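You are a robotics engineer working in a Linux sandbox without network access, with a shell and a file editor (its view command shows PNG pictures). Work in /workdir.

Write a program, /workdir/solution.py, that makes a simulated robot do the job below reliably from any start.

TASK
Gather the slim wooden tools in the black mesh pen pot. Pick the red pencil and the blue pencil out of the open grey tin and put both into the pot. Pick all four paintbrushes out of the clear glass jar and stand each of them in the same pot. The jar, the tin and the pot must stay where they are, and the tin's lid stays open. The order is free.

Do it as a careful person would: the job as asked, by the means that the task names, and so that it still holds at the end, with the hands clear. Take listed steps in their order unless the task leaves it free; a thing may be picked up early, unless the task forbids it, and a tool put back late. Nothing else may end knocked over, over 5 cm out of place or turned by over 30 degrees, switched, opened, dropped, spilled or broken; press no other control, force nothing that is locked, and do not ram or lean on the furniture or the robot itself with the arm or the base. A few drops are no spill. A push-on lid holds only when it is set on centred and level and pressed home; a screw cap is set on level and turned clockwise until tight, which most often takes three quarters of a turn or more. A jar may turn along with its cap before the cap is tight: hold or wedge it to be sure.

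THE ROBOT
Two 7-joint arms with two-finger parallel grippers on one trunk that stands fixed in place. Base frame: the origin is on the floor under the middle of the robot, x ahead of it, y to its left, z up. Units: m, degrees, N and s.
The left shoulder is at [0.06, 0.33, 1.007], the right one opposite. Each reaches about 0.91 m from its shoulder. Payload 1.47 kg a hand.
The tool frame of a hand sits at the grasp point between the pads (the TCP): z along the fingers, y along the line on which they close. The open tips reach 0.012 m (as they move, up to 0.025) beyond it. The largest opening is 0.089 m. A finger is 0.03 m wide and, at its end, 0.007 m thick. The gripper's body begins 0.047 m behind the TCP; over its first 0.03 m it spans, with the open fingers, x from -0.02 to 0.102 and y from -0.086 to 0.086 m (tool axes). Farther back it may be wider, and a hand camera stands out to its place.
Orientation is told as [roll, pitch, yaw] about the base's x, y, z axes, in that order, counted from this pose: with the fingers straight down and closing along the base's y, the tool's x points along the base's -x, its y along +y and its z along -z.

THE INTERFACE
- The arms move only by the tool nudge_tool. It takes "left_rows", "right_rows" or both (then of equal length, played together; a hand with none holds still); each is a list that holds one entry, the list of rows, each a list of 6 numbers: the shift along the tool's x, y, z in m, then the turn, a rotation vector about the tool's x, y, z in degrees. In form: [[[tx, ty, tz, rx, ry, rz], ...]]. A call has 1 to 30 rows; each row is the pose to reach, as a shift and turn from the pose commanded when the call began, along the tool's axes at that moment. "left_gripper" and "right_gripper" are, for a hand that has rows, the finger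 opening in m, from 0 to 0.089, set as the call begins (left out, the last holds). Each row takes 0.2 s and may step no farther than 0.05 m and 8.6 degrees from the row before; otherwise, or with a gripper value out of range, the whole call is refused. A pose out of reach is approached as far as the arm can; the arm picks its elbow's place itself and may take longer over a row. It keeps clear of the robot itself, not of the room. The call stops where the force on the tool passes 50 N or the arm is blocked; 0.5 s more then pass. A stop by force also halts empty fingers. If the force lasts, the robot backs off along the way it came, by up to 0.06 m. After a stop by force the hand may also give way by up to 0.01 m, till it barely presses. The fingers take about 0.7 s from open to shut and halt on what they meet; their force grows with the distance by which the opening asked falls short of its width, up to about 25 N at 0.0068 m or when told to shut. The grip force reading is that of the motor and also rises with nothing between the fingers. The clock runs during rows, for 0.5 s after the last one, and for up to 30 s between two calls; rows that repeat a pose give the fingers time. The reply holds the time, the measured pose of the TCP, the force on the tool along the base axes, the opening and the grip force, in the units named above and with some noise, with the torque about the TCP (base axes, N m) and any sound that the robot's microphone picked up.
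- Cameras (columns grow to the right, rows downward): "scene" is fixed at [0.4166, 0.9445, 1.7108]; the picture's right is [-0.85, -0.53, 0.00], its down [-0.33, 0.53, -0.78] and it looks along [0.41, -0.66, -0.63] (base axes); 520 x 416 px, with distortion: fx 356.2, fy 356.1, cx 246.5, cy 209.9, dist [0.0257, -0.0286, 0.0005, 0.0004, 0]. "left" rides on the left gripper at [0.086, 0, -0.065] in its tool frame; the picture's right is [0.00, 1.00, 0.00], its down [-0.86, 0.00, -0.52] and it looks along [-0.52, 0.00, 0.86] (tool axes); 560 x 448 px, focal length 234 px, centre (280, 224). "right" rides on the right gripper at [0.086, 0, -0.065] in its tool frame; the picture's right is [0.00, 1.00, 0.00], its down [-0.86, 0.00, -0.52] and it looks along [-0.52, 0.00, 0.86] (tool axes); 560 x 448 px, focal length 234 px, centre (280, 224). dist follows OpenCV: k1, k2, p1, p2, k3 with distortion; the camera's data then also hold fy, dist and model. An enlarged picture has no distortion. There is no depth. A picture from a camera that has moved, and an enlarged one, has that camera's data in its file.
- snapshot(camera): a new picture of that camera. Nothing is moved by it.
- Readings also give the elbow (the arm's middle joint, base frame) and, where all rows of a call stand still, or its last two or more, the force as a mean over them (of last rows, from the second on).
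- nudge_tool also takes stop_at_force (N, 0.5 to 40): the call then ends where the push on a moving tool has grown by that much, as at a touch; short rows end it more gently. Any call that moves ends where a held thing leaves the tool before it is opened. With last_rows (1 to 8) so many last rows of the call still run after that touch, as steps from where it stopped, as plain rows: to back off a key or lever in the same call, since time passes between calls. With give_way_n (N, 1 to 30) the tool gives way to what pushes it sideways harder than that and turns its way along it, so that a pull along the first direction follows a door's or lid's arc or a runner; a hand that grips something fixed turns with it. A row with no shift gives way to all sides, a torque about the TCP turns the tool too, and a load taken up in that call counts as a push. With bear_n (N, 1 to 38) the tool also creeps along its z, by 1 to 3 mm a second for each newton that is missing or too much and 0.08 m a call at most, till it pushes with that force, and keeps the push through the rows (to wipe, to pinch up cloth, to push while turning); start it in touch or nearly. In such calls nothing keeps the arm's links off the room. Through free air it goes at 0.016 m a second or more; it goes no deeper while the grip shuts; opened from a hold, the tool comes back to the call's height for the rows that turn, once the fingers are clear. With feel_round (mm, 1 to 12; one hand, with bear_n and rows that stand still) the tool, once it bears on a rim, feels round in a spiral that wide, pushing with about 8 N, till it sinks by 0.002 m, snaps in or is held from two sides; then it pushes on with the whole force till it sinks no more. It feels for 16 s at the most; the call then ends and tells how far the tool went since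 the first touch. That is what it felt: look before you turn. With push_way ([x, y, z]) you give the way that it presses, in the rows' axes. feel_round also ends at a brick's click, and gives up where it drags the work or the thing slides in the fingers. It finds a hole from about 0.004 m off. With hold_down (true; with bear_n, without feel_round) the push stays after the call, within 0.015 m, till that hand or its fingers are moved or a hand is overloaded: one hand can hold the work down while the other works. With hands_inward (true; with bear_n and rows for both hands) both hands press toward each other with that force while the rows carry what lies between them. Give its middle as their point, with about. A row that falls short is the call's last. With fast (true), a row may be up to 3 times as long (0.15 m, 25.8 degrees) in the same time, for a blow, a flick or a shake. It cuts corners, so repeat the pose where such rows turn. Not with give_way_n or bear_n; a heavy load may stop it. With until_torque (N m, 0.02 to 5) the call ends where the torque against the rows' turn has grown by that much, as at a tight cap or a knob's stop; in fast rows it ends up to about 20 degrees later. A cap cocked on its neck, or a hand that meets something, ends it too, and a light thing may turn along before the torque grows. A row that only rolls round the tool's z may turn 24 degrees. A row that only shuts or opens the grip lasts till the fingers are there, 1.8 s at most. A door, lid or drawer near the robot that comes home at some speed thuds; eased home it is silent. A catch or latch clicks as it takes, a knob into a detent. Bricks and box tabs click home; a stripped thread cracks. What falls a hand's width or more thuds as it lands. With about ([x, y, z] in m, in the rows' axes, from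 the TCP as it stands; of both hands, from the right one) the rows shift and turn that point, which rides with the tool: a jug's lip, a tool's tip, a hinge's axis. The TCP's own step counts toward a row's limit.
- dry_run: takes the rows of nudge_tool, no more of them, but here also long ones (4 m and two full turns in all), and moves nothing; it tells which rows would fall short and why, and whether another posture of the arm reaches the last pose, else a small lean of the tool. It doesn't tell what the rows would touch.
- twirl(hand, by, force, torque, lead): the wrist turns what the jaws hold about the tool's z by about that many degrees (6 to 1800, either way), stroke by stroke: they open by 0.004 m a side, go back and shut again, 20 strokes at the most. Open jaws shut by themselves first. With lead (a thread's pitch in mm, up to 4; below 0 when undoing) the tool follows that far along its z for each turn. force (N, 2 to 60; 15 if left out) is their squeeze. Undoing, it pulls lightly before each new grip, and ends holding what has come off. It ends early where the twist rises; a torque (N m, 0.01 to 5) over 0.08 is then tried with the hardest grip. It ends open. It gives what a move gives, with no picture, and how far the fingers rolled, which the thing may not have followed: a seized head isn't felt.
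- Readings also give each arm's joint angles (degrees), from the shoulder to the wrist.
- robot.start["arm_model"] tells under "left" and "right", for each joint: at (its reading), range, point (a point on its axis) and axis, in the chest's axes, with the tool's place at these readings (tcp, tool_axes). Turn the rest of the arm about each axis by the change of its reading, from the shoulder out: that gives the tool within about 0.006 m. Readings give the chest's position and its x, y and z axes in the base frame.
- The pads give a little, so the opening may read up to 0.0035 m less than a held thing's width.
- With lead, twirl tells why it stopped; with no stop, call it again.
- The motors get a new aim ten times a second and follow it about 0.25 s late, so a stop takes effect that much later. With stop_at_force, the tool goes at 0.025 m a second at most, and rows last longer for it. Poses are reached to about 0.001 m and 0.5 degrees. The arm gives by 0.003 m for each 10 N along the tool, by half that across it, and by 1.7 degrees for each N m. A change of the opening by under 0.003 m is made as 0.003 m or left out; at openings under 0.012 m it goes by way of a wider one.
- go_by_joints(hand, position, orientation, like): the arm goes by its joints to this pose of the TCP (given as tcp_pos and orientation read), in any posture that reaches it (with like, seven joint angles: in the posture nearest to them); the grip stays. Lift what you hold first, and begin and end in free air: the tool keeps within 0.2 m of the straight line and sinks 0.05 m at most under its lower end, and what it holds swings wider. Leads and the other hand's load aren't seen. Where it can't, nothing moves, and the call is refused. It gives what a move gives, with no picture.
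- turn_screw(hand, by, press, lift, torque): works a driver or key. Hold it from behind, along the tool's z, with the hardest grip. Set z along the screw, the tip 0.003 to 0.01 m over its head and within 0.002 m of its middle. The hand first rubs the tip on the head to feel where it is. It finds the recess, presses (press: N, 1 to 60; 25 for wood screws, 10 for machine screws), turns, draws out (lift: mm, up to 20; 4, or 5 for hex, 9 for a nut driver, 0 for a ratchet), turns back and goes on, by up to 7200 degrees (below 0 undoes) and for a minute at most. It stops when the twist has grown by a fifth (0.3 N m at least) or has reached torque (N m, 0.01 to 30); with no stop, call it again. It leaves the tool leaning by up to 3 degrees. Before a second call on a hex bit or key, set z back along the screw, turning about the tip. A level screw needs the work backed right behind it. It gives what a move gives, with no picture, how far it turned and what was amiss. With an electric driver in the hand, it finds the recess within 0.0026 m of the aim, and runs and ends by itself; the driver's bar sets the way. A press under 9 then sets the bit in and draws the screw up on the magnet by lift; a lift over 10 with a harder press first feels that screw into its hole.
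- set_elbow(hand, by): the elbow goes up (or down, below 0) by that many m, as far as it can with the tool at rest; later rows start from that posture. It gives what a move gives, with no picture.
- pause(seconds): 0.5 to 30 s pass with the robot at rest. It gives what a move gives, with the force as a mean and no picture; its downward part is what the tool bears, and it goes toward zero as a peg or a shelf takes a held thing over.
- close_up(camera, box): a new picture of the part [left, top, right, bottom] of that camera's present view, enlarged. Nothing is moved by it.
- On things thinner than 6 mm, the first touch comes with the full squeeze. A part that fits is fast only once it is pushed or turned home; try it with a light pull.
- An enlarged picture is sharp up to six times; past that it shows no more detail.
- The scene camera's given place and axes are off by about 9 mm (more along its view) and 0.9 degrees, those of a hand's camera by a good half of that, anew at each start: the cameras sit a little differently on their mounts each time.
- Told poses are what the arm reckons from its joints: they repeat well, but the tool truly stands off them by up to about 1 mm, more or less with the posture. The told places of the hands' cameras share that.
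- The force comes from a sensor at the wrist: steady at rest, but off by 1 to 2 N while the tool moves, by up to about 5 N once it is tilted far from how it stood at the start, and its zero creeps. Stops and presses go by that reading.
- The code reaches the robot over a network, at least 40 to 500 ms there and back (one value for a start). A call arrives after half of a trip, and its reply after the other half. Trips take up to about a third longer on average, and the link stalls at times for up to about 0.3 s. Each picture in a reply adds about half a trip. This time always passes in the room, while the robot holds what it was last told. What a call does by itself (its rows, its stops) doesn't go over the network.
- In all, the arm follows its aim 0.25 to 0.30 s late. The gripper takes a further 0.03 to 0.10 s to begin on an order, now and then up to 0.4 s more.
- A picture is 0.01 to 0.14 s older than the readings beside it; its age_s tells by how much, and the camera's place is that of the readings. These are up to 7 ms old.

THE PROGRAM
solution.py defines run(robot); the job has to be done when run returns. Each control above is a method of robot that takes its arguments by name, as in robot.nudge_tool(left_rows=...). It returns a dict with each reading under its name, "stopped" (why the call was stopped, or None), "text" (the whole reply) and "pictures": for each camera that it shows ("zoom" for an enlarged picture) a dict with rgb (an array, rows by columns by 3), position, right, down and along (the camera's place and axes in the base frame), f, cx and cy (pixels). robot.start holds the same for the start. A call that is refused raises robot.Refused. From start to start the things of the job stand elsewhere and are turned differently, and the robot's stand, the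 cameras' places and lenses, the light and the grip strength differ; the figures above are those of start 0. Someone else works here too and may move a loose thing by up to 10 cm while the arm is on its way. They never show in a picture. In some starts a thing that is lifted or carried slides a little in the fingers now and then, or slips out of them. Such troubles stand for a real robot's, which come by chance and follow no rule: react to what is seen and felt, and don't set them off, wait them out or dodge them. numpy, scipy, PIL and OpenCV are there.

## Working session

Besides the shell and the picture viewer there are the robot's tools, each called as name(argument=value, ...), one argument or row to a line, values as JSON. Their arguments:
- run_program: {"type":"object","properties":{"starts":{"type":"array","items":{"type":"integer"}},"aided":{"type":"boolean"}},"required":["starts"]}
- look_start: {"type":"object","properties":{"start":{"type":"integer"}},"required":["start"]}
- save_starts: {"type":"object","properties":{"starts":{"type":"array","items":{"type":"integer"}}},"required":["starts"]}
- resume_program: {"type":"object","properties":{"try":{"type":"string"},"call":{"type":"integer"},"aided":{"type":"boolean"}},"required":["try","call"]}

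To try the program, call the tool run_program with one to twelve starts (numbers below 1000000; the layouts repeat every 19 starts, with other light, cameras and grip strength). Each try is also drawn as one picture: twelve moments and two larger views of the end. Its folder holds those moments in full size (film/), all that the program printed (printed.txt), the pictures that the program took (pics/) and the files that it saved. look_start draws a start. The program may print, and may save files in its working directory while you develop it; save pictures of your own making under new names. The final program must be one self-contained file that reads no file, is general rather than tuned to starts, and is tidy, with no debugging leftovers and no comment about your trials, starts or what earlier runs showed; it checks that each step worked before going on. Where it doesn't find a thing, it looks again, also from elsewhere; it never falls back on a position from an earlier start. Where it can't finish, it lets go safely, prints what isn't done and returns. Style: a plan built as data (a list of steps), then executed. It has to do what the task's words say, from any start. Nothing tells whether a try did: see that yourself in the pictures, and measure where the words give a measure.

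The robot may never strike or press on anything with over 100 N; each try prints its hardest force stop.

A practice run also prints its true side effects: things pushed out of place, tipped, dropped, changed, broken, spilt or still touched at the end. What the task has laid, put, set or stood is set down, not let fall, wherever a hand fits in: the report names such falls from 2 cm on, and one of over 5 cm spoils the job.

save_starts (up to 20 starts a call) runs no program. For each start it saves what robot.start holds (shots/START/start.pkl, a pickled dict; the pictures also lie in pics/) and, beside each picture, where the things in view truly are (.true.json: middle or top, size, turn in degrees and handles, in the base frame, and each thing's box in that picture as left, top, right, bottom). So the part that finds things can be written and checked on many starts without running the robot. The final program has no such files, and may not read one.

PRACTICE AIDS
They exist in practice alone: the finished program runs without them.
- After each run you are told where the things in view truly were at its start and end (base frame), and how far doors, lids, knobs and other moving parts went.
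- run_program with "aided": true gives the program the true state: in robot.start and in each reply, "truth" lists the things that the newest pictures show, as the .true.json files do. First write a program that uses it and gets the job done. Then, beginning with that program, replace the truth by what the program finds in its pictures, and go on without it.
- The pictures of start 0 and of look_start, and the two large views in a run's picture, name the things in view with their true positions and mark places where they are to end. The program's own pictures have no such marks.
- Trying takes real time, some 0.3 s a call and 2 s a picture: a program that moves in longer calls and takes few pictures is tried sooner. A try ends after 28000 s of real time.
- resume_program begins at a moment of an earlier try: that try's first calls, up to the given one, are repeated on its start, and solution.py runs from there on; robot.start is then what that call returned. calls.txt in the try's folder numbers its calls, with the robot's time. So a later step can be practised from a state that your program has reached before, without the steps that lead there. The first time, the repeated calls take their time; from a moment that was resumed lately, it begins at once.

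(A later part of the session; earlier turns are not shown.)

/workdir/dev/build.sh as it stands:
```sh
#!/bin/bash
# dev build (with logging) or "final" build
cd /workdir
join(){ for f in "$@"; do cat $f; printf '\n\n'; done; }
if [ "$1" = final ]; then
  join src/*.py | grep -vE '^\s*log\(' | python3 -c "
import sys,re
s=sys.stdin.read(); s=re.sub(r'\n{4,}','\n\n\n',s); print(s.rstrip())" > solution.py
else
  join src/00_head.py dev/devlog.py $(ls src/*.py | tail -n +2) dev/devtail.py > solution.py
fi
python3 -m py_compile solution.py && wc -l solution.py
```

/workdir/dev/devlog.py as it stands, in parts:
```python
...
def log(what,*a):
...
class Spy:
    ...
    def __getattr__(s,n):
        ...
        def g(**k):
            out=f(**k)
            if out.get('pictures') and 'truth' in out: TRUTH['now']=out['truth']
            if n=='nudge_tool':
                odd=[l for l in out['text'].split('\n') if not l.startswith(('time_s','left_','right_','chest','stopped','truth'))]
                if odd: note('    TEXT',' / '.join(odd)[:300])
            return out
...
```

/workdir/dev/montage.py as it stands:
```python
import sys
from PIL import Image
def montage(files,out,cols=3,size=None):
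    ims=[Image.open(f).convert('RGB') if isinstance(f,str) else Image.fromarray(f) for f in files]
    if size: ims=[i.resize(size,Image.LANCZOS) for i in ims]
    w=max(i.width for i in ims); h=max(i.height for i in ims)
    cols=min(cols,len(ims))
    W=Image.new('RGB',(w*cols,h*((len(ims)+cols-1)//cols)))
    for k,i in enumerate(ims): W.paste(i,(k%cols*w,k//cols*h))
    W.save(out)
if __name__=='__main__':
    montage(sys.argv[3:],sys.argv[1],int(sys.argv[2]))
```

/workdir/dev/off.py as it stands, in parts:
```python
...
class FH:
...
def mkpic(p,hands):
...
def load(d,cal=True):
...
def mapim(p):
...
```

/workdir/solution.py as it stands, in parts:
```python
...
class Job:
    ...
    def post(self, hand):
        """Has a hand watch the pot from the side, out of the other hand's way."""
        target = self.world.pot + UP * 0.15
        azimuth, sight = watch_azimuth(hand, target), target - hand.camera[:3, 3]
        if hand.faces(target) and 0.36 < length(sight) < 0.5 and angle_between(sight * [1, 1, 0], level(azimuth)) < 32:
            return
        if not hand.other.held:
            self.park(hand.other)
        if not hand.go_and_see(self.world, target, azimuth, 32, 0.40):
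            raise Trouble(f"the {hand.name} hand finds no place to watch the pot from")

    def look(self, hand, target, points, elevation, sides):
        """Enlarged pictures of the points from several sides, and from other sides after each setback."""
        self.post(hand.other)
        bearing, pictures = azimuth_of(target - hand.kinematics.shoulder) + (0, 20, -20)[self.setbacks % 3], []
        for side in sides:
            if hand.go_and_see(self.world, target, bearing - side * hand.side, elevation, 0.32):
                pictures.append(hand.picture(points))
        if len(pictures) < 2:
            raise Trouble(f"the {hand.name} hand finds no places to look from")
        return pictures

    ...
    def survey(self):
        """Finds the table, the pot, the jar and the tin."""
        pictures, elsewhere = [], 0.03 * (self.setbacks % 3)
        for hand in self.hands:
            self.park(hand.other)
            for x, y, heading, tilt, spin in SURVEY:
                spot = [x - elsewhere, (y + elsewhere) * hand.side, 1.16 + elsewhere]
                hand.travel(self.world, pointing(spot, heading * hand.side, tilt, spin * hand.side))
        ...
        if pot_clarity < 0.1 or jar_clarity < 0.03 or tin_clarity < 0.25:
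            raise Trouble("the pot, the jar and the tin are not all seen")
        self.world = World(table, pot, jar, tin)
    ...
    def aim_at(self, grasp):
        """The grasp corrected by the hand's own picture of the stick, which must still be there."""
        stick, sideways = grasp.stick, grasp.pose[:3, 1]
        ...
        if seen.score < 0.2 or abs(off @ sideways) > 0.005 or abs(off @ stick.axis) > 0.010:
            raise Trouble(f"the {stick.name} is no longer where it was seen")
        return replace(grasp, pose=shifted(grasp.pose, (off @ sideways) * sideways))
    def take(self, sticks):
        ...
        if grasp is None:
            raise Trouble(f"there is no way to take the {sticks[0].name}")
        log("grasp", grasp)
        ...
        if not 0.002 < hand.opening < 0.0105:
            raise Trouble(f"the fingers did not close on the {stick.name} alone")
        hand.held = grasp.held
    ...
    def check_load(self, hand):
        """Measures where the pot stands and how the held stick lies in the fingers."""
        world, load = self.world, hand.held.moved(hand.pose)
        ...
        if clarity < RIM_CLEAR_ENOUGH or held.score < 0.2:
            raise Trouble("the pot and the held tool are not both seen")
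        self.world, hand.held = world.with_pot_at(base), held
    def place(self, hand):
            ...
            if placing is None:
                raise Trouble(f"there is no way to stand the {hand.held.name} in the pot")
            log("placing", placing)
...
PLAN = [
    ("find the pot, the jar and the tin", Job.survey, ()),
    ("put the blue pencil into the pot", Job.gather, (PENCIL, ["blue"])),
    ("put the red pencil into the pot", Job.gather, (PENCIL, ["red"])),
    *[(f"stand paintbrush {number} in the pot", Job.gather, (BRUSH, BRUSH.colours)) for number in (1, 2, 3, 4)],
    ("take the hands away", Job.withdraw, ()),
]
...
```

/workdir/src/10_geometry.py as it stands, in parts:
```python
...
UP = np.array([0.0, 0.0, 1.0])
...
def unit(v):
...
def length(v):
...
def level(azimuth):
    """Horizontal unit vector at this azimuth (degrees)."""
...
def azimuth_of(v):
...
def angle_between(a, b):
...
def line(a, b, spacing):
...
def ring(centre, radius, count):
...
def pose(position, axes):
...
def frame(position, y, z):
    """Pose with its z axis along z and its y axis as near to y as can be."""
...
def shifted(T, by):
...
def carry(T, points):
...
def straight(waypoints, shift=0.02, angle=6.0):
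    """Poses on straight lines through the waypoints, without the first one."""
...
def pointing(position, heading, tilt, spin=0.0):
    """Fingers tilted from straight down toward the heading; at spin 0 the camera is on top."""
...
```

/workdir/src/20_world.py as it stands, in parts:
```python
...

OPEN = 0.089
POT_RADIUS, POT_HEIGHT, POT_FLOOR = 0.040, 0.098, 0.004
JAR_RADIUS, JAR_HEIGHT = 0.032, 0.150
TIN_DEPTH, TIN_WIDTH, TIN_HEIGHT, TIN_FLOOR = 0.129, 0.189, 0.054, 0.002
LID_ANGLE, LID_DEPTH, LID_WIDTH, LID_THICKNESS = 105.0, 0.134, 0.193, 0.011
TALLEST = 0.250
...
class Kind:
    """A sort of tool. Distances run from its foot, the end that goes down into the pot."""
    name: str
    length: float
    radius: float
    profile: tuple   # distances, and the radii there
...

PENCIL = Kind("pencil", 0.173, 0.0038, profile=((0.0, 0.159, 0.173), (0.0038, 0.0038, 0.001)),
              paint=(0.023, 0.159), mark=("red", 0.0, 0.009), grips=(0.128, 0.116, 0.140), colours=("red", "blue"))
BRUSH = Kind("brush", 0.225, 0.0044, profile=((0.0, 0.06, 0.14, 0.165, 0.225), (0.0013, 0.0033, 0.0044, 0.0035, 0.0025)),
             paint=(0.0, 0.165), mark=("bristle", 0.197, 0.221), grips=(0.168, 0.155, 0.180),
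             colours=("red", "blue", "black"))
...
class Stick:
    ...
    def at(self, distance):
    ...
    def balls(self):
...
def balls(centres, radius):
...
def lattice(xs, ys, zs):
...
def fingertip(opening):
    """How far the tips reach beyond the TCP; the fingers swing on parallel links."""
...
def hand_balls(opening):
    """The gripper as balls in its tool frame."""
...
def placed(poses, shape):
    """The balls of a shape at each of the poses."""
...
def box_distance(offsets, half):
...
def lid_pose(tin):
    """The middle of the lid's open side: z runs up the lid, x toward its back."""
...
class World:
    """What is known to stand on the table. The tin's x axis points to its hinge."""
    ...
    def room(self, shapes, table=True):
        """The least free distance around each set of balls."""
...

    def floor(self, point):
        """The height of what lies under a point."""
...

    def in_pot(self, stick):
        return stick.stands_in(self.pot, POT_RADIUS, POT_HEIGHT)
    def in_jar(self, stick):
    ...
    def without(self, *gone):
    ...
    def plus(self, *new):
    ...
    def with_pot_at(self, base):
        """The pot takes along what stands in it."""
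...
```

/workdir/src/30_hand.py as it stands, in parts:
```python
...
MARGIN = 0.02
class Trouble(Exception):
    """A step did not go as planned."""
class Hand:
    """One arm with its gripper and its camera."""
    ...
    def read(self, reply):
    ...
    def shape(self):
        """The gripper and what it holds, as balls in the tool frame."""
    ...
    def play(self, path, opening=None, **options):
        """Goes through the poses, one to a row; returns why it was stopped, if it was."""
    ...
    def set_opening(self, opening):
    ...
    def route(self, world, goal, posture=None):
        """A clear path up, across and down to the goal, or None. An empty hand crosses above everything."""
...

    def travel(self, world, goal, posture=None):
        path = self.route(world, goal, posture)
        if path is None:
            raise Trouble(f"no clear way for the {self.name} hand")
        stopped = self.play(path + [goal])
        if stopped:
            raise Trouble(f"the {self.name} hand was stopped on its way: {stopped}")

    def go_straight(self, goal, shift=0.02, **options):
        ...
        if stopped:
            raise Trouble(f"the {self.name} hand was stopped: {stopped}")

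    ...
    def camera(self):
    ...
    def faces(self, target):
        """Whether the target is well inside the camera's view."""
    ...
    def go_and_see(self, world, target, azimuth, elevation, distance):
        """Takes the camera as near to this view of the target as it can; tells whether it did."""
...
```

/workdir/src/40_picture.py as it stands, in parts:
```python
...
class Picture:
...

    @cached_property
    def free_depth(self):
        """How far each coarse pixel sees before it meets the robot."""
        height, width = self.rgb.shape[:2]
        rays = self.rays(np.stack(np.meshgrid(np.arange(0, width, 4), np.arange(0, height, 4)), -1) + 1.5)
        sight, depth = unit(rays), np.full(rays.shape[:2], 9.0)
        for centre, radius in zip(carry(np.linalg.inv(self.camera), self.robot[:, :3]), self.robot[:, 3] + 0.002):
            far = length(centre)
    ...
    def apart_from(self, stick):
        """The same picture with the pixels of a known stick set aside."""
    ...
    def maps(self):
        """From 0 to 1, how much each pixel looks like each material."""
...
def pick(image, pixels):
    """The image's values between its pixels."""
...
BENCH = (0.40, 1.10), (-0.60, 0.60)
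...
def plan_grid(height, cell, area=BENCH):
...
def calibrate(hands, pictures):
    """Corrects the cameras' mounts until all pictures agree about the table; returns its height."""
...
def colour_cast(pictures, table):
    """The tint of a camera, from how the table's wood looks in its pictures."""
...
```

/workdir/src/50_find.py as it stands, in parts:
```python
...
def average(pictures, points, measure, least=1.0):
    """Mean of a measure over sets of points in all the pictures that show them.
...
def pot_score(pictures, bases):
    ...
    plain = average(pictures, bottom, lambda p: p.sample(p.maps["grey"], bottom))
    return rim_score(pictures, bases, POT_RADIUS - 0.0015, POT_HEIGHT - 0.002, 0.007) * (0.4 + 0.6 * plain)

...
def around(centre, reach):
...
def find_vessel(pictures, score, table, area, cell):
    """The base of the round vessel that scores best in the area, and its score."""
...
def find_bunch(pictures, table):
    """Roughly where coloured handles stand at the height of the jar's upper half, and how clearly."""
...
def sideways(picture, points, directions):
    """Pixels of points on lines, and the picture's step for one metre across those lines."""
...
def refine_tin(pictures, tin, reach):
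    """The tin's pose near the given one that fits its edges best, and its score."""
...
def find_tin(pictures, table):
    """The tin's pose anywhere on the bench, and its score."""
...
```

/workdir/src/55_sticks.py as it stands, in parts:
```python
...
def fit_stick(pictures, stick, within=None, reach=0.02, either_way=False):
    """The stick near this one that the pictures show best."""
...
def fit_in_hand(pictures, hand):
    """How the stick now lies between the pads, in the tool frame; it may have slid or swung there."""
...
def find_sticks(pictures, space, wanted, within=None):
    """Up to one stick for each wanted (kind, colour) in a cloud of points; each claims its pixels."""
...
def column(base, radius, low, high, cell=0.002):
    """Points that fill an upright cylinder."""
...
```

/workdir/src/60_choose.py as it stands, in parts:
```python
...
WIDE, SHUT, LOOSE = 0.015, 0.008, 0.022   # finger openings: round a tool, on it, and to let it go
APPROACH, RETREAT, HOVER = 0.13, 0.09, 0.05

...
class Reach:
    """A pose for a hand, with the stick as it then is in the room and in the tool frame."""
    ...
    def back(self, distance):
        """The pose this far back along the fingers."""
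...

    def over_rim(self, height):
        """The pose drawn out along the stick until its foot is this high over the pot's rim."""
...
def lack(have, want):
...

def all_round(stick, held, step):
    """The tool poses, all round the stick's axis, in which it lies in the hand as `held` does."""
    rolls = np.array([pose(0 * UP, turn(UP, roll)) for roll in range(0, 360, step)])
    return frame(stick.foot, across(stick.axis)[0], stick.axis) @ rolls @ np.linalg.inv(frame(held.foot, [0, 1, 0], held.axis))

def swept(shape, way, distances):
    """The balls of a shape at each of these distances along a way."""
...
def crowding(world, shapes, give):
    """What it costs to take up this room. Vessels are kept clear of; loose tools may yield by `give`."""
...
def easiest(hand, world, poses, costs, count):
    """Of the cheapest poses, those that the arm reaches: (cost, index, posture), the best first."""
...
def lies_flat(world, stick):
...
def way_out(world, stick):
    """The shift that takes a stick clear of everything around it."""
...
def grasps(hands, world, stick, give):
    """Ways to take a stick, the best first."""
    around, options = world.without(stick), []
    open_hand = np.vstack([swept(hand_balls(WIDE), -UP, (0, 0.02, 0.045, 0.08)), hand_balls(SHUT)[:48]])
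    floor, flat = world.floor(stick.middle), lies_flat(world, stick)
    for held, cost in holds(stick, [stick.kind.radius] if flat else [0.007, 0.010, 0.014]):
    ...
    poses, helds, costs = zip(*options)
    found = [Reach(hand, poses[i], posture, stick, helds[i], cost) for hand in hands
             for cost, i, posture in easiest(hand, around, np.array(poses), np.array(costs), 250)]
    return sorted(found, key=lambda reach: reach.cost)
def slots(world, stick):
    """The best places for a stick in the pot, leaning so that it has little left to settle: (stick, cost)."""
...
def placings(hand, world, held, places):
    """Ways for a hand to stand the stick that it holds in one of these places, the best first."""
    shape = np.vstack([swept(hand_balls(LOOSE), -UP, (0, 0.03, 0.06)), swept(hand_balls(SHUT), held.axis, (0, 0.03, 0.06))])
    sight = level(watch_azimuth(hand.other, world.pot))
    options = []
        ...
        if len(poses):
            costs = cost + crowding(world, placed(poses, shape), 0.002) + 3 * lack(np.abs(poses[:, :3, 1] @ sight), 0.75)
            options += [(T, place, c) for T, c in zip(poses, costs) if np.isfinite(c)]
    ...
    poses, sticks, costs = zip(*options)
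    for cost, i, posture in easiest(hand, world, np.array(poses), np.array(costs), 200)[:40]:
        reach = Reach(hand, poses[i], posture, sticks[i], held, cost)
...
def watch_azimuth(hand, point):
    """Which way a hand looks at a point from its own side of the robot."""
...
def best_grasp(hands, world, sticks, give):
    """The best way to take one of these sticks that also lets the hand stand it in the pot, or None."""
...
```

```bash
cd /workdir && cat > dev/rl.py <<'EOF'
# loader for dev runs with meta.pkl
exec(open('/workdir/dev/off.py').read())
from PIL import Image
KINDS={'pencil':PENCIL,'brush':BRUSH}
def st(t): return Stick(KINDS[t[0]],*t[1:])
mm=lambda v:np.round(1000*np.asarray(v,float)).astype(int).tolist()
def sdesc(s): return '%s %.2f foot%s mid%s lean %.0f to %.0f'%(s.name,s.score,mm(s.foot),mm(s.middle),angle_between(s.axis,UP),azimuth_of(s.axis))
class Run:
    def __init__(s,d):
        s.d=d; s.meta=pickle.load(open(d+'/meta.pkl','rb')); s.events=s.meta['events']; s.table=s.meta['table']
        s.files=[f for f in sorted(glob.glob(d+'/pics/*.png'),key=lambda f:int(os.path.basename(f).split('_')[0])) if not os.path.basename(f).startswith('000_')]
        s.hands={}
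        for n,(m,c) in s.meta['hands'].items():
            h=FH(n); h.mount_error=m; h.cast=c; s.hands[n]=h
    def pic(s,i):
        p=dict(s.meta['pics'][i]); p['rgb']=np.array(Image.open(s.files[i]).convert('RGB')); p['tag']=p['step']
        P=mkpic(p,s.hands); P.robot=P.robot.astype(float); P.truth=p['truth']; return P
    def pics(s,a,b): return [s.pic(i) for i in range(a,b)]
def truths(p,name): return [np.array(t['centre']) for t in (p.truth or []) if t['name']==name and 'centre' in t]
EOF
python3 - <<'EOF'
exec(open('/workdir/dev/rl.py').read())
r=Run('runs/007_start1'); print(len(r.files),len(r.meta['pics']))
ims=[r.pic(46).rgb,mapim(r.pic(46)),r.pic(36).rgb,r.pic(37).rgb,r.pic(39).rgb,r.pic(41).rgb]
montage(ims,'dev/m.png',3)
EOF
```

```text
47 47
```

View /workdir/dev/m.png

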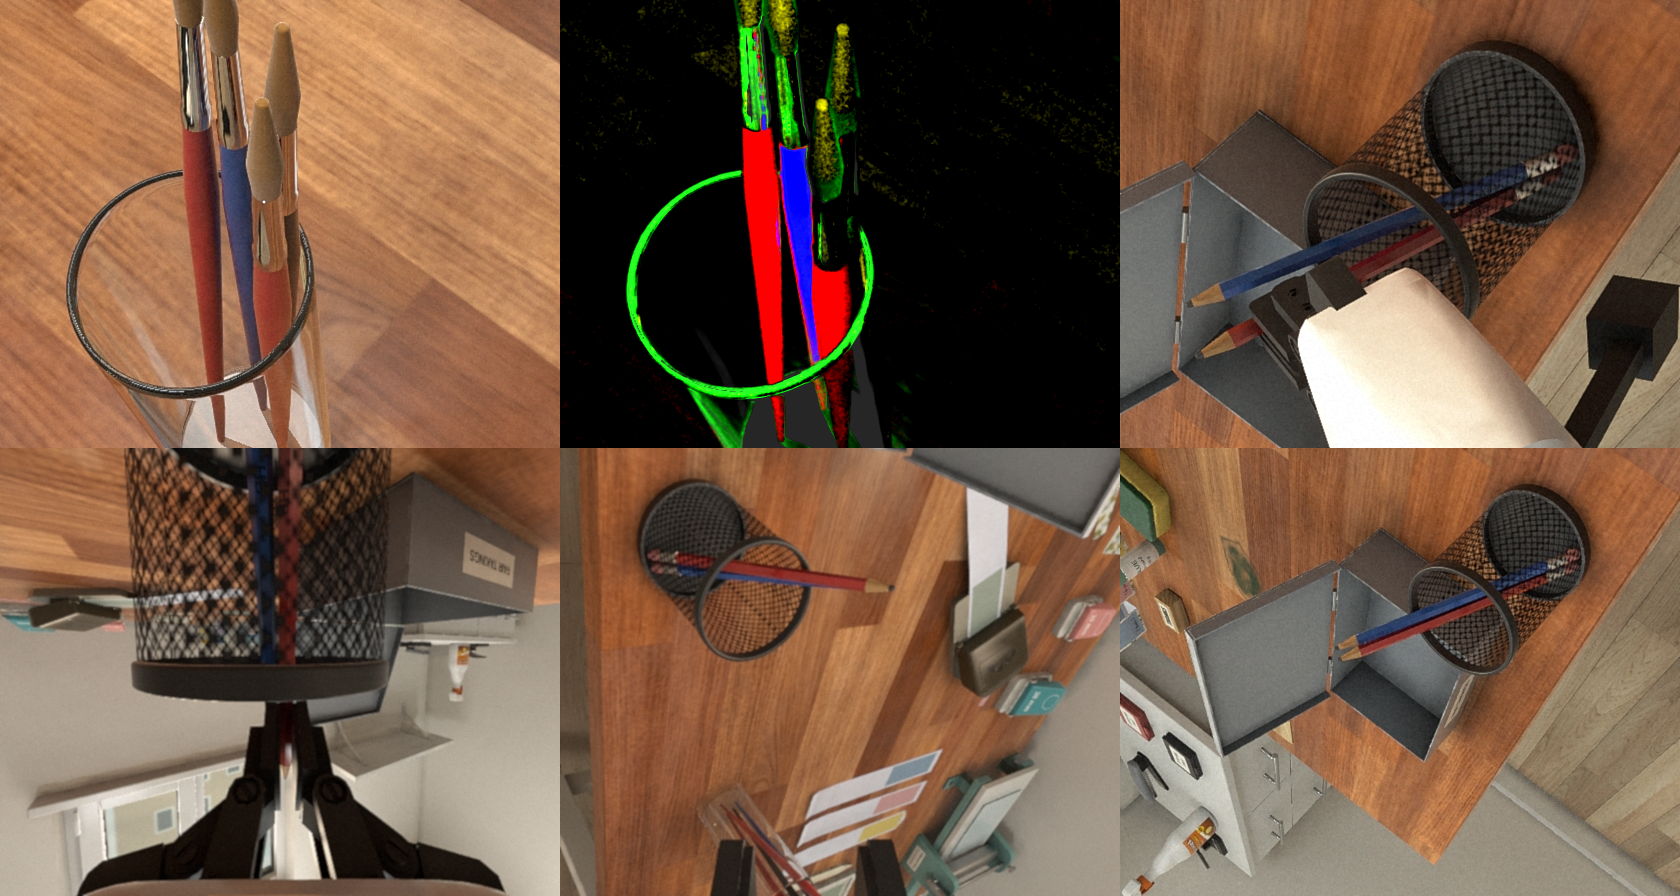

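```bash
cd /workdir && cat > /tmp/t.py <<'EOF'
exec(open('/workdir/dev/rl.py').read())
def rim_score2(pictures, bases, radius, height, margin):
    rim = bases[:, None] + ring(UP * height, radius, 32)
    tangents = np.roll(ring(0*UP, 1.0, 32), -8, 0)
    def ridge(p):
        pixels, step = sideways(p, rim, tangents)
        left, middle, right = (pick(p.maps["dark"], pixels + k * margin * step) for k in (-1, 0, 1))
        return middle - (left + right) / 2
    return average(pictures, rim, ridge)
sets=[]
for d in DIRS[:13:2]:
    hands,pics,tr,table=load(d)
    for p in pics:
        if p.tag=='pot': sets.append(([p],np.r_[tr['pen pot'][0],table]))
for d,pot in (('runs/007_start1',(.556,.093)),('runs/007_start5',(.634,-.064))):
    r=Run(d)
    for e in r.events:
        if e['what']=='load': sets.append((r.pics(e['pic']-2,e['pic']-1),np.r_[pot,r.table]))
for name,f,ms in(('old',rim_score,(0.007,)),('new',rim_score2,(0.005,0.007))):
  for m in ms:
    for h in (0.096,0.094,0.092):
      for rad in (0.0385,0.0395):
        out=[]
        for P,pot in sets:
            b,s=find_vessel(P,lambda P,B:f(P,B,rad,h,m),pot[2],around(pot,0.02),0.003)
            d=unit((P[0].camera[:3,3]-pot)*[1,1,0]); out.append([(b-pot)@d*1000,(b-pot)@np.cross(UP,d)*1000,s])
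        out=np.array(out); print(name,m,h,rad,'toward cam mean %.1f sd %.1f | side sd %.1f | score %.2f min %.2f'%(out[:,0].mean(),out[:,0].std(),out[:,1].std(),out[:,2].mean(),out[:,2].min()),'last8 %.1f'%out[-8:,0].mean())
EOF
python3 /tmp/t.py
```

```text
old 0.007 0.096 0.0385 toward cam mean 3.3 sd 1.8 | side sd 1.6 | score 0.64 min 0.26 last8 5.1
old 0.007 0.096 0.0395 toward cam mean 3.0 sd 1.3 | side sd 1.0 | score 0.64 min 0.26 last8 4.2
old 0.007 0.094 0.0385 toward cam mean 1.0 sd 1.5 | side sd 1.4 | score 0.62 min 0.26 last8 2.4
old 0.007 0.094 0.0395 toward cam mean 0.8 sd 1.0 | side sd 1.1 | score 0.65 min 0.25 last8 1.5
old 0.007 0.092 0.0385 toward cam mean -1.3 sd 2.4 | side sd 1.6 | score 0.60 min 0.28 last8 0.3
old 0.007 0.092 0.0395 toward cam mean -1.4 sd 1.3 | side sd 1.3 | score 0.65 min 0.24 last8 -0.7
new 0.005 0.096 0.0385 toward cam mean 3.2 sd 1.8 | side sd 1.5 | score 0.64 min 0.31 last8 4.8
new 0.005 0.096 0.0395 toward cam mean 3.1 sd 1.6 | side sd 1.5 | score 0.65 min 0.28 last8 4.8
new 0.005 0.094 0.0385 toward cam mean 0.9 sd 1.7 | side sd 1.5 | score 0.63 min 0.31 last8 1.9
new 0.005 0.094 0.0395 toward cam mean 1.0 sd 1.2 | side sd 1.6 | score 0.65 min 0.30 last8 2.0
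new 0.005 0.092 0.0385 toward cam mean -1.5 sd 2.0 | side sd 1.6 | score 0.60 min 0.29 last8 -0.4
new 0.005 0.092 0.0395 toward cam mean -1.2 sd 1.0 | side sd 1.7 | score 0.65 min 0.30 last8 -0.6
new 0.007 0.096 0.0385 toward cam mean 4.4 sd 2.6 | side sd 1.2 | score 0.67 min 0.28 last8 7.0
new 0.007 0.096 0.0395 toward cam mean 3.0 sd 1.9 | side sd 1.1 | score 0.65 min 0.25 last8 4.3
new 0.007 0.094 0.0385 toward cam mean 1.8 sd 2.5 | side sd 1.6 | score 0.67 min 0.24 last8 3.0
new 0.007 0.094 0.0395 toward cam mean 1.7 sd 1.5 | side sd 1.0 | score 0.66 min 0.27 last8 2.6
new 0.007 0.092 0.0385 toward cam mean 0.1 sd 2.2 | side sd 1.4 | score 0.66 min 0.29 last8 0.7
new 0.007 0.092 0.0395 toward cam mean -0.8 sd 2.3 | side sd 1.1 | score 0.67 min 0.27 last8 -0.1
```

```bash
cd /workdir && python3 - <<'EOF'
p='/workdir/src/50_find.py'; s=open(p).read()
s=s.replace("POT_RADIUS - 0.0015, POT_HEIGHT - 0.002, 0.007","POT_RADIUS - 0.0005, POT_HEIGHT - 0.005, 0.007")
s+='''

def behind_tin(picture, tin):
    """The same picture, knowing what the tin's walls and lid hide."""
    walls = [(tin @ frame(middle + UP * TIN_HEIGHT / 2, UP, middle), [half, TIN_HEIGHT / 2])
             for middle, half in itertools.chain(*[[(np.array([k * TIN_DEPTH / 2, 0, 0]), TIN_WIDTH / 2),
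                                                    (np.array([0, k * TIN_WIDTH / 2, 0]), TIN_DEPTH / 2)] for k in (-1, 1)])]
    lid = lid_pose(tin) @ frame([LID_THICKNESS, 0, 0], UP, [1, 0, 0]), [LID_WIDTH / 2, LID_DEPTH / 2]
    rest, rays = copy.copy(picture), picture.coarse_rays()
    rest.free_depth = picture.free_depth
    for plate, half in walls + [lid]:
        T = np.linalg.inv(plate) @ picture.camera
        sight = rays @ T[:3, :3].T
        depth = -T[2, 3] / (sight[..., 2] + 1e-12)
        hit = (depth > 0) & (np.abs(T[:2, 3] + depth[..., None] * sight[..., :2]) < half).all(-1)
        rest.free_depth = np.where(hit, np.minimum(rest.free_depth, depth + 0.003), rest.free_depth)
    return rest
'''
open(p,'w').write(s)

p='/workdir/src/40_picture.py'; s=open(p).read()
s=s.replace('''    @cached_property
    def free_depth(self):
        """How far each coarse pixel sees before it meets the robot."""
        height, width = self.rgb.shape[:2]
        rays = self.rays(np.stack(np.meshgrid(np.arange(0, width, 4), np.arange(0, height, 4)), -1) + 1.5)
        sight, depth = unit(rays), np.full(rays.shape[:2], 9.0)
''','''    def coarse_rays(self):
        height, width = self.rgb.shape[:2]
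        return self.rays(np.stack(np.meshgrid(np.arange(0, width, 4), np.arange(0, height, 4)), -1) + 1.5)

    @cached_property
    def free_depth(self):
        """How far each coarse pixel sees before it meets the robot."""
        sight = unit(self.coarse_rays())
        depth = np.full(sight.shape[:2], 9.0)
''')
open(p,'w').write(s)

p='/workdir/src/20_world.py'; s=open(p).read()
old=s[s.index("    def floor(self, point):"):s.index("    def in_pot(self")]
new='''    def near(self, point, reach):
        """The part of the world that comes within this reach of a point."""
        def within(**part):
            return World(**part).room(balls(point, 0.0), table=False) < reach
        vessels = {name: getattr(self, name) for name in ("pot", "jar", "tin") if within(**{name: getattr(self, name)})}
        return World(self.table, sticks=tuple(s for s in self.sticks if within(sticks=[s])), **vessels)

    def over_tin(self, point):
        return box_distance(carry(np.linalg.inv(self.tin), point)[:2], [TIN_DEPTH / 2, TIN_WIDTH / 2]) < 0

    def floor(self, point):
        """The height of what lies under a point."""
        return self.table + TIN_FLOOR * self.over_tin(point)

'''
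s=s.replace(old,new)
open(p,'w').write(s)

p='/workdir/src/60_choose.py'; s=open(p).read()
s=s.replace('''    around, options = world.without(stick), []
    open_hand = np.vstack([swept(hand_balls(WIDE), -UP, (0, 0.02, 0.045, 0.08)), hand_balls(SHUT)[:48]])
''','''    around, options = world.without(stick).near(stick.at(stick.kind.grips[0]), 0.22), []
    jaws = balls(lattice([-0.0125, 0, 0.0125], [0], fingertip(SHUT) - np.arange(0.004, 0.07, 0.007)), 0.004)
    open_hand = np.vstack([swept(hand_balls(WIDE), -UP, (0, 0.035)), jaws])
''')
s=s.replace("for cost, i, posture in easiest(hand, around,","for cost, i, posture in easiest(hand, world,")
s=s.replace("found = [Reach(hand, poses[i], posture, stick, helds[i], cost) for hand in hands","found = [Reach(hand, poses[i], posture, stick, helds[i], cost + 3 * lack(hand.side * stick.foot[1], 0.1))\n             for hand in hands")
s=s.replace('''    shape = np.vstack([swept(hand_balls(LOOSE), -UP, (0, 0.03, 0.06)), swept(hand_balls(SHUT), held.axis, (0, 0.03, 0.06))])
''','''    shape = np.vstack([swept(hand_balls(LOOSE), -UP, (0, 0.035)), swept(hand_balls(SHUT), held.axis, (0.025, 0.05))])
    around = world.near(world.pot + UP * 0.15, 0.22)
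''').replace("costs = cost + crowding(world, placed(poses, shape), 0.002)","costs = cost + crowding(around, placed(poses, shape), 0.002)")
s=s.replace('''    def over_rim(self, height):''','''    def corrected(self, held, shift):
        """The same for a stick that lies otherwise in the hand and a place that has shifted."""
        T = shifted(self.pose, shift) @ hold_frame(self.held) @ np.linalg.inv(hold_frame(held))
        return replace(self, pose=T, stick=held.moved(T), held=held)

    def over_rim(self, height):''')
s=s.replace('''def all_round(''','''def hold_frame(held):
    return frame(held.foot, [0, 1, 0], held.axis)


def all_round(''').replace("np.linalg.inv(frame(held.foot, [0, 1, 0], held.axis))","np.linalg.inv(hold_frame(held))")
open(p,'w').write(s)

p='/workdir/src/30_hand.py'; s=open(p).read()
s=s.replace('''    def travel(self, world, goal, posture=None):
        path = self.route(world, goal, posture)
''','''    def travel(self, world, goal):
        path = self.route(world, goal)
''')
s=s.replace('''        if stopped:
            raise Trouble(f"the {self.name} hand was stopped on its way: {stopped}")''','''        if stopped:
            raise Trouble(f"the {self.name} hand was stopped on its way")''').replace('''raise Trouble(f"the {self.name} hand was stopped: {stopped}")''','''raise Trouble(f"the {self.name} hand was stopped on its way")''')
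open(p,'w').write(s)
p='/workdir/dev/devlog.py'; s=open(p).read()
s=s.replace("('time_s','left_','right_','chest','stopped','truth')","('time_s','left','right','chest','stopped','truth')")
open(p,'w').write(s)
EOF
cat > src/70_job.py <<'EOF'
# ---------------------------------------------------------------- the job

HIGHEST_TABLE = 0.82
SURVEY = [(0.52, 0.20, 0, 0, 150), (0.60, 0.16, 0, 0, 90), (0.62, 0.24, 0, 25, 0),   # x, y, heading, tilt, spin
          (0.58, 0.20, 0, 0, -90), (0.50, 0.27, -80, 40, 0)]
RIM_CLEAR_ENOUGH, TIN_CLEAR_ENOUGH = 0.2, 0.5
TRIES = 10


def outline(base, radius, height):
    return np.vstack([ring(base, radius / 2, 8), ring(base + UP * height, radius, 8)])


def sorts(*kinds):
    """Every (kind, colour) that there may be, twice over since colours repeat."""
    return [(kind, colour) for kind in kinds for colour in kind.colours] * 2


class Job:
    """The robot's two hands and what it knows of the table."""

    def __init__(self, robot):
        self.hands = left, right = Hand(robot, "left"), Hand(robot, "right")
        left.other, right.other = right, left
        self.world = World(table=HIGHEST_TABLE)
        self.surveyed = False
        self.lost = None      # a tool as it last was in a hand, until it is seen again
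        self.setbacks = 0     # in the present step

    # ---- looking

    def nearer_hand(self, point):
        return min(self.hands, key=lambda hand: length(hand.kinematics.shoulder - point))

    def park(self, hand):
        goal = pointing([0.42, 0.45 * hand.side, 1.17], -60 * hand.side, 15)
        if length(goal[:3, 3] - hand.pose[:3, 3]) > 0.01:
            hand.travel(self.world, goal)

    def post(self, hand):
        """Has a hand watch the pot from the side, out of the other hand's way."""
        target = self.world.pot + UP * 0.15
        azimuth, sight = watch_azimuth(hand, target), target - hand.camera[:3, 3]
        if hand.faces(target) and 0.36 < length(sight) < 0.5 and angle_between(sight * [1, 1, 0], level(azimuth)) < 32:
            return
        if not hand.other.held:
            self.park(hand.other)
        if not hand.go_and_see(self.world, target, azimuth, 32, 0.40):
            raise Trouble(f"the {hand.name} hand finds no place to watch the pot from")

    def look(self, hand, target, points, elevation, sides):
        """Enlarged pictures of the points from several sides, and from other sides after each setback."""
        self.post(hand.other)
        bearing, pictures = azimuth_of(target - hand.kinematics.shoulder) + (0, 20, -20)[self.setbacks % 3], []
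        for side in sides:
            if hand.go_and_see(self.world, target, bearing - side * hand.side, elevation, 0.32):
                pictures.append(hand.picture(points))
        if len(pictures) < 2:
            raise Trouble(f"the {hand.name} hand finds no places to look from")
        return pictures + ([hand.other.picture(points)] if hand.other.faces(target) else [])

    def unexplained(self, pictures):
        """The pictures less what the tin hides and what the known tools account for."""
        for stick in self.world.sticks:
            pictures = [p.apart_from(stick) for p in pictures]
        return [behind_tin(p, self.world.tin) for p in pictures]

    def not_there(self, name):
        self.surveyed = False
        return Trouble(f"the {name} is not where it was")

    def look_into(self, hand, name, score, radius):
        """Finds the pot or the jar anew: its base, and the pictures of it."""
        base = getattr(self.world, name)
        for _ in range(2):
            pictures = self.look(hand, base + UP * 0.14, outline(base, radius, TALLEST - 0.02), 45, (60, 15, -30))
            found, clarity = find_vessel(pictures, score, self.world.table, around(base, 0.11), 0.003)
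            log("vessel", score, found, clarity)
            if clarity < RIM_CLEAR_ENOUGH:
                raise self.not_there(name)
            base, moved = found, length(found - base)
            if moved < 0.035:
                break
        return base, pictures

    def look_at_pot(self, hand):
        base, pictures = self.look_into(hand, "pot", pot_score, 0.10)
        self.world = replace(self.world.without(*self.world.potted), pot=base)
        found = find_sticks(self.unexplained(pictures), column(base, 0.085, 0.03, 0.19), sorts(PENCIL, BRUSH))
        log("sticks", "pot", found)
        self.world = self.world.plus(*filter(self.world.in_pot, found))

    def look_at_jar(self):
        base, pictures = self.look_into(self.nearer_hand(self.world.jar), "jar", jar_score, 0.08)
        self.world = replace(self.world.without(*filter(self.world.in_jar, self.world.sticks)), jar=base)
        found = find_sticks(self.unexplained(pictures), column(base, 0.055, 0.02, 0.19), sorts(BRUSH))
        log("sticks", "jar", found)
        self.world = self.world.plus(*filter(self.world.in_jar, found))

    def look_at_tin(self):
        world, centre = self.world, self.world.tin[:3, 3]
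        pictures = self.look(self.nearer_hand(centre), centre, outline(centre, 0.15, 0.06), 66, (65, -65))
        tin, clarity = refine_tin(pictures, world.tin, 0.009)
        log("vessel", refine_tin, tin[:3, 3], clarity)
        if clarity < TIN_CLEAR_ENOUGH:
            raise self.not_there("tin")
        self.world = replace(world.without(*[s for s in world.sticks if world.over_tin(s.middle)]), tin=tin)
        floor = plan_grid(world.floor(centre) + PENCIL.radius, 0.001, around(centre, 0.11)).reshape(-1, 3)
        found = find_sticks(self.unexplained(pictures), floor, sorts(PENCIL), UP)
        log("sticks", "tin", found)
        self.world = self.world.plus(*[s for s in found if self.world.over_tin(s.middle)])

    def look_around(self, point, radius, wanted):
        """Looks for a loose tool that lies or leans anywhere near a point of the table."""
        base = np.r_[point[:2], self.world.table]
        pictures = self.look(self.nearer_hand(base), base, outline(base, 1.3 * radius, 0.05), 62, (60, 0, -60))
        found = find_sticks(self.unexplained(pictures), column(base, radius, 0.004, 0.13, 0.0025), [wanted])
        log("sticks", "around", found)
        return next(iter(found), None)

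    def search(self, wanted, places):
        """Looks for a stray tool around each of the places, and notes it where it is first found."""
        for place in places:
            rough = self.look_around(place, 0.22, wanted)
            stick = rough and self.look_around(rough.middle, 0.12, wanted)
            if stick:
                self.world = self.world.plus(stick)
                return

    def survey(self):
        """Finds the table and the three vessels, and what is in the jar and the pot."""
        pictures, elsewhere = [], 0.03 * (self.setbacks % 3)
        for hand in self.hands:
            self.park(hand.other)
            for x, y, heading, tilt, spin in SURVEY:
                spot = [x - elsewhere, (y + elsewhere) * hand.side, 1.16 + elsewhere]
                hand.travel(self.world, pointing(spot, heading * hand.side, tilt, spin * hand.side))
                pictures.append(hand.picture())
        table = calibrate(self.hands, pictures)
        for hand in self.hands:
            hand.cast = colour_cast([p for p in pictures if p.hand is hand], table)
        pot, pot_clarity = find_vessel(pictures, pot_score, table, BENCH, 0.005)
        jar, jar_clarity = find_bunch(pictures, table)
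        tin, tin_clarity = find_tin(pictures, table)
        log("survey", table, pot, pot_clarity, jar, jar_clarity, tin, tin_clarity)
        if pot_clarity < 0.1 or jar_clarity < 0.03 or tin_clarity < 0.25:
            raise Trouble("the pot, the jar and the tin are not all seen")
        self.world, self.surveyed = World(table, pot, jar, tin), True
        self.look_at_jar()
        self.look_at_pot(self.nearer_hand(pot))

    # ---- taking a tool

    def aim_at(self, grasp):
        """The grasp corrected by the hand's own picture of the stick, which must still be there."""
        stick, sideways = grasp.stick, grasp.pose[:3, 1]
        picture = behind_tin(grasp.hand.picture(stick.at(line(0, stick.kind.length, 0.05))), self.world.tin)
        seen = fit_stick([picture], stick, np.cross(sideways, stick.axis), 0.03)
        grip = (grasp.pose[:3, 3] - stick.foot) @ stick.axis
        off = seen.at(grip) - stick.at(grip)
        log("aim", seen, off @ sideways, off @ stick.axis)
        if seen.score < 0.2 or abs(off @ sideways) > 0.005 or abs(off @ stick.axis) > 0.010:
            raise Trouble(f"the {stick.name} is no longer where it was seen")
        return replace(grasp, pose=shifted(grasp.pose, (off @ sideways) * sideways))

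    def take(self, sticks):
        """Grips the handiest of these sticks and draws it clear; returns the hand."""
        grasp = best_grasp(self.hands, self.world, sticks, 0.002 + 0.001 * min(self.setbacks, 4))
        if grasp is None:
            raise Trouble(f"there is no way to take the {sticks[0].name}")
        log("grasp", grasp)
        hand, stick = grasp.hand, grasp.stick
        self.post(hand.other)
        hand.travel(self.world, grasp.back(APPROACH))
        self.aim_at(grasp)
        hand.go_straight(grasp.back(0.05), opening=WIDE)
        grasp = self.aim_at(grasp)
        if lies_flat(self.world, stick):
            hand.go_straight(grasp.back(0.005), 0.01, stop_at_force=6)
            hand.play(straight([hand.aim, grasp.back(-0.005)], 0.0007), stop_at_force=3)
            hand.aim = hand.pose
            hand.play([shifted(hand.aim, -0.0005 * UP)] * 2)
        else:
            hand.go_straight(grasp.pose, 0.01, stop_at_force=6)
        hand.set_opening(0.0)
        if not EMPTY < hand.opening < 2.6 * stick.kind.radius:
            raise Trouble(f"the fingers did not close on the {stick.name} alone")
        lift = way_out(self.world, stick)
        hand.held, self.world = grasp.held, self.world.without(stick)
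        hand.go_straight(shifted(hand.aim, lift), 0.015)
        return hand

    # ---- standing it in the pot

    def check_load(self, hand):
        """Measures where the pot stands and how the held stick lies in the fingers."""
        world, load = self.world, hand.held.moved(hand.pose)
        points = np.vstack([outline(world.pot, 0.07, POT_HEIGHT), ring(load.top, 0.03, 4), ring(load.foot, 0.05, 4)])
        pictures = [hand.other.picture(points), hand.picture(points)]
        base, clarity = find_vessel(pictures, pot_score, world.table, around(world.pot, 0.11), 0.003)
        held = fit_in_hand(pictures[:1], hand)
        log("load", hand, held, base, clarity)
        if clarity < RIM_CLEAR_ENOUGH or held.score < 0.2:
            raise Trouble("the pot and the held tool are not both seen")
        self.world, hand.held = world.with_pot_at(base), held

    def place(self, hand):
        """Lowers the held stick into the pot until it stands there, and lets go."""
        self.post(hand.other)
        planned = next(placings(hand, self.world, hand.held, slots(self.world, hand.held)), None)
        if planned is None:
            raise Trouble(f"there is no way to stand the {hand.held.name} in the pot")
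        log("placing", planned)
        pot = self.world.pot
        hand.travel(self.world, planned.over_rim(HOVER))
        for lower_to in (lambda reach: reach.over_rim(0.012), lambda reach: reach.pose):
            self.check_load(hand)
            if length(self.world.pot - pot) > 0.012 or length(hand.held.foot - planned.held.foot) > 0.025:
                raise Trouble("the pot or the held tool has moved")
            goal = lower_to(planned.corrected(hand.held, self.world.pot - pot))
            hand.play(straight([hand.aim, goal], 0.01) + [goal], stop_at_force=4)
            if hand.opening < EMPTY:
                raise Trouble(f"the {hand.held.name} slipped out")
        self.check_load(hand)
        stick = hand.held.moved(hand.pose)
        if not self.world.in_pot(stick) or stick.foot[2] > self.world.table + POT_FLOOR + 0.012:
            raise Trouble(f"the {stick.name} did not go down into the pot")
        self.let_go(hand)
        self.look_at_pot(hand)

    def let_go(self, hand):
        """Opens the fingers and draws them straight back."""
        if hand.held:
            self.lost, hand.held = hand.held.moved(hand.pose), None
        hand.set_opening(LOOSE)
        if hand.pose[2, 3] < self.world.table + TALLEST:
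            hand.play(straight([hand.aim, shifted(hand.aim, -RETREAT * hand.aim[:3, 2])], 0.015), stop_at_force=10)

    # ---- the steps

    def gather(self, kind, colours, count):
        """Sees to it that this many tools of the kind, of these colours, stand in the pot."""
        def matching(sticks):
            return [s for s in sticks if s.kind is kind and s.colour in colours]

        def outside():
            return matching(self.world.without(*self.world.potted).sticks)

        hand = next((hand for hand in self.hands if hand.held), None)
        if hand is None:
            if not self.surveyed:
                self.survey()
            elif self.setbacks:
                self.look_at_pot(self.nearer_hand(self.world.pot))
            if len(matching(self.world.potted)) >= count:
                return
            self.world = self.world.without(*[s for s in outside() if not self.world.in_jar(s)])
            self.look_at_tin() if kind is PENCIL else self.look_at_jar()
            if self.lost and sum(s.kind is kind for s in self.world.sticks) < kind.count:
                self.search((self.lost.kind, self.lost.colour), [self.lost.middle])
            if not outside():
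                raise Trouble("it is not seen")
            strays = [s for s in outside() if not self.world.in_jar(s)]
            hand, self.lost = self.take(strays or outside()), None
        self.place(hand)
        if len(matching(self.world.potted)) < count:
            raise Trouble("it is not seen standing in the pot")
        self.lost = None

    def recover(self):
        """After a setback, brings the hands out into free air; a tool that is still held stays held."""
        self.setbacks += 1
        for hand in self.hands:
            if not hand.held or hand.opening < EMPTY:
                if hand.held or hand.opening < LOOSE - 0.003:
                    self.let_go(hand)
            else:
                load = hand.held.moved(hand.pose)
                if self.world.room(load.balls()[None])[0] < MARGIN or self.world.in_pot(load):
                    hand.play(straight([hand.aim, shifted(hand.aim, way_out(self.world, load))], 0.015))

    def withdraw(self):
        for hand in self.hands:
            self.park(hand)


PLAN = [
    ("find the pot, the jar and the tin", Job.survey, ()),
    ("put the blue pencil into the pot", Job.gather, (PENCIL, ["blue"], 1)),
    ("put the red pencil into the pot", Job.gather, (PENCIL, ["red"], 1)),
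    *[(f"stand paintbrush {count} in the pot", Job.gather, (BRUSH, BRUSH.colours, count)) for count in (1, 2, 3, 4)],
    ("take the hands away", Job.withdraw, ()),
]


def run(robot):
    job = Job(robot)
    for title, action, arguments in PLAN:
        log("step", title, job)
        job.setbacks = 0
        while job.setbacks < TRIES:
            try:
                action(job, *arguments)
                break
            except Trouble as trouble:
                log("TROUBLE", trouble)
                reason = str(trouble)
                job.recover()
        else:
            print(f"Not done: {title}: {reason}")
            return
EOF
sed -i 's/^TRIES = 10/TRIES = 4/' src/70_job.py
python3 - <<'EOF'
p='/workdir/src/20_world.py'; s=open(p).read()
s=s.replace("    name: str\n    length: float","    name: str\n    count: int\n    length: float").replace('Kind("pencil", 0.173','Kind("pencil", 2, 0.173').replace('Kind("brush", 0.225','Kind("brush", 4, 0.225')
s=s.replace("OPEN = 0.089\n","")
open(p,'w').write(s)
p='/workdir/src/60_choose.py'; s=open(p).read()
s=s.replace("APPROACH, RETREAT","EMPTY = 0.002                             # shut fingers that read less than this hold nothing\nAPPROACH, RETREAT")
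open(p,'w').write(s)
EOF
grep -n "OPEN\b" src/*.py; time python3 dev/t_g.py 1; dev/build.sh
```

```text
layout 1 pot [0.556 0.093 0.8  ] tin [0.622 0.27 ]
  blue pencil 4s grip 128 slant 0 way 1 depth 4 l c=2.7 head 0 down 90 q=[7, 28, 4, 103, -3, 49, -78] room 7.8 out 80 
        -> l c=3.3 head 26 down 29 q=[38, 12, 2, 124, -84, 53, 128] lean 29 to 26 room 6.3 101.0
  red pencil  2s grip 128 slant 0 way -1 depth 4 l c=7.9 head 180 down 84 q=[16, 27, -7, 104, 5, 56, 97] room 3.3 out 80 
        -> l c=3.0 head 27 down 25 q=[41, 14, 2, 123, -87, 58, -45] lean 25 to 35 room 3.4 7.7
  red brush   7s grip 168 slant 36 way 1 depth 6 r c=3.6 head 56 down 33 q=[-3, 6, -3, 121, 75, 50, -108] room -0.4 out 250 
        -> r c=1.0 head 54 down 60 q=[31, 26, 9, 93, 7, 33, -8] lean 26 to 29 room 3.8 4.6
  black brush 6s grip 168 slant 36 way 1 depth 6 r c=1.8 head 92 down 32 q=[-18, 31, 9, 86, 52, 84, -114] room 5.8 out 220 
        -> r c=1.7 head 18 down 60 q=[41, 22, -1, 98, -19, 34, 40] lean 24 to 8 room 12.1 2.9
  blue brush  6s grip 180 slant 36 way 1 depth 6 r c=3.7 head 57 down 38 q=[-1, 7, 0, 116, 67, 46, -98] room -0.7 out 240 
        -> r c=2.9 head 67 down 51 q=[24, 21, 17, 101, 28, 27, -39] lean 17 to 32 room 12.9 3.6
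  red brush   5s grip 168 slant 36 way 1 depth 6 r c=1.2 head -23 down 45 q=[22, 6, -3, 118, -58, 34, 79] room 13.1 out 170 
        -> r c=3.6 head 4 down 62 q=[43, 22, -3, 96, -23, 41, 65] lean 27 to -22 room 3.5 -1.2
1637 solution.py
real	0m31.306s
user	0m31.412s
sys	0m0.076s
```

run_program(
  starts=[1,4],
  aided=true,
)

```text
start 1: the program ran to its end; ended at 527 s after 226 calls; force stops 0; side effects: none; picture: runs/008_start1/film.png
truly, at the start (base frame, m): art brush middle [0.631, -0.23, 0.926], turned -72.0 degrees; pen pot top [0.556, 0.093, 0.804], turned -180.0 degrees; display stand middle [1.253, 0.605, 0.935], turned -90.0 degrees; art brush middle [0.642, -0.224, 0.926], turned -40.0 degrees; art brush middle [0.647, -0.207, 0.926], turned 7.0 degrees; art brush middle [0.64, -0.197, 0.924], turned 4.0 degrees; pencil middle [0.622, 0.27, 0.806], turned -90.0 degrees; pencil middle [0.588, 0.27, 0.806], turned -90.0 degrees; brush jar middle [0.625, -0.21, 0.875], turned -90.0 degrees; pen pot middle [0.556, 0.093, 0.849], turned -180.0 degrees
truly, at the end (base frame, m): art brush middle [0.585, 0.102, 0.896], turned 22.0 degrees; pen pot top [0.556, 0.093, 0.804], turned -180.0 degrees; display stand middle [1.253, 0.605, 0.935], turned -90.0 degrees; art brush middle [0.643, -0.222, 0.926], turned -28.0 degrees; art brush middle [0.647, -0.207, 0.926], turned 7.0 degrees; art brush middle [0.64, -0.197, 0.924], turned 4.0 degrees; pencil middle [0.57, 0.103, 0.876], turned 26.0 degrees; pencil middle [0.566, 0.109, 0.877], turned 25.0 degrees; brush jar middle [0.625, -0.21, 0.875], turned -90.0 degrees; bone folder middle [0.865, -0.495, 0.803], turned -4.0 degrees; holder strip middle [0.911, -0.345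, 0.801], its own corners [[0.777, -0.368, 0.806], [1.043, -0.373, 0.8], [1.044, -0.322, 0.8], [0.777, -0.317, 0.806]], 100% lying open; punched holder strip middle [0.906, -0.418, 0.801], its own corners [[0.772, -0.445, 0.806], [1.039, -0.443, 0.8], [1.038, -0.392, 0.8], [0.772, -0.394, 0.806]], 100% lying open; holder strip middle [0.906, -0.275, 0.801], its own corners [[0.772, -0.303, 0.806], [1.039, -0.298, 0.8], [1.038, -0.247, 0.8], [0.772, -0.252, 0.806]], 100% lying open; cash tin lid middle [0.706, 0.27, 0.924], turned to 105.0 degrees (shut 0.0, open 105.0); pen pot middle [0.556, 0.093, 0.849], turned -180.0 degrees; cash tin middle [0.622, 0.27, 0.829], turned -90.0 degrees
truly, parts that move: cash tin lid turns from 0 (shut) to 105 (open) degrees: 105 at the start, 105 to 105 on the way, 105 at the end; tag topper punch lever turns from 0 (shut) to 11 (open) degrees: -0 at the start, -0 to -0 on the way, -0 at the end
Not done: stand paintbrush 2 in the pot: the black brush is no longer where it was seen

start 4: the program ran to its end; ended at 538 s after 216 calls; force stops 0; side effects: none; picture: runs/008_start4/film.png
truly, at the start (base frame, m): art brush middle [0.581, -0.23, 0.926], turned -72.0 degrees; pen pot top [0.614, -0.044, 0.804], turned -52.0 degrees; display stand middle [1.203, 0.605, 0.935], turned -90.0 degrees; art brush middle [0.592, -0.224, 0.926], turned -40.0 degrees; art brush middle [0.597, -0.207, 0.926], turned 7.0 degrees; art brush middle [0.59, -0.197, 0.924], turned 4.0 degrees; pencil middle [0.572, 0.27, 0.806], turned -90.0 degrees; pencil middle [0.538, 0.27, 0.806], turned -90.0 degrees; cash tin lid middle [0.656, 0.27, 0.924], turned to 105.0 degrees (shut 0.0, open 105.0)
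truly, at the end (base frame, m): art brush middle [0.64, -0.03, 0.897], turned 15.0 degrees; pen pot top [0.614, -0.044, 0.804], turned -52.0 degrees; display stand middle [1.203, 0.605, 0.935], turned -90.0 degrees; art brush middle [0.592, -0.224, 0.926], turned -38.0 degrees; art brush middle [0.597, -0.207, 0.926], turned 8.0 degrees; art brush middle [0.59, -0.197, 0.924], turned 3.0 degrees; pencil middle [0.63, -0.042, 0.876], turned 14.0 degrees; pencil middle [0.629, -0.049, 0.878], turned 20.0 degrees; brush jar middle [0.575, -0.21, 0.875], turned -90.0 degrees; cash tin lid middle [0.656, 0.27, 0.924], turned to 105.0 degrees (shut 0.0, open 105.0); bone folder middle [0.815, -0.495, 0.803], turned -4.0 degrees; cash tin middle [0.573, 0.27, 0.829], turned -90.0 degrees; holder strip middle [0.861, -0.345, 0.801], its own corners [[0.727, -0.368, 0.806], [0.993, -0.373, 0.8], [0.994, -0.322, 0.8], [0.727, -0.317, 0.806]], 100% lying open; punched holder strip middle [0.856, -0.418, 0.801], its own corners [[0.722, -0.445, 0.806], [0.989, -0.443, 0.8], [0.988, -0.392, 0.8], [0.722, -0.394, 0.806]], 100% lying open; holder strip middle [0.856, -0.275, 0.801], its own corners [[0.722, -0.303, 0.806], [0.989, -0.298, 0.8], [0.988, -0.247, 0.8], [0.722, -0.252, 0.806]], 100% lying open; pen pot middle [0.614, -0.044, 0.849], turned -52.0 degrees
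truly, parts that move: cash tin lid turns from 0 (shut) to 105 (open) degrees: 105 at the start, 105 to 105 on the way, 105 at the end; tag topper punch lever turns from 0 (shut) to 11 (open) degrees: -0 at the start, -0 to -0 on the way, -0 at the end
Not done: stand paintbrush 2 in the pot: the black brush is no longer where it was seen
```

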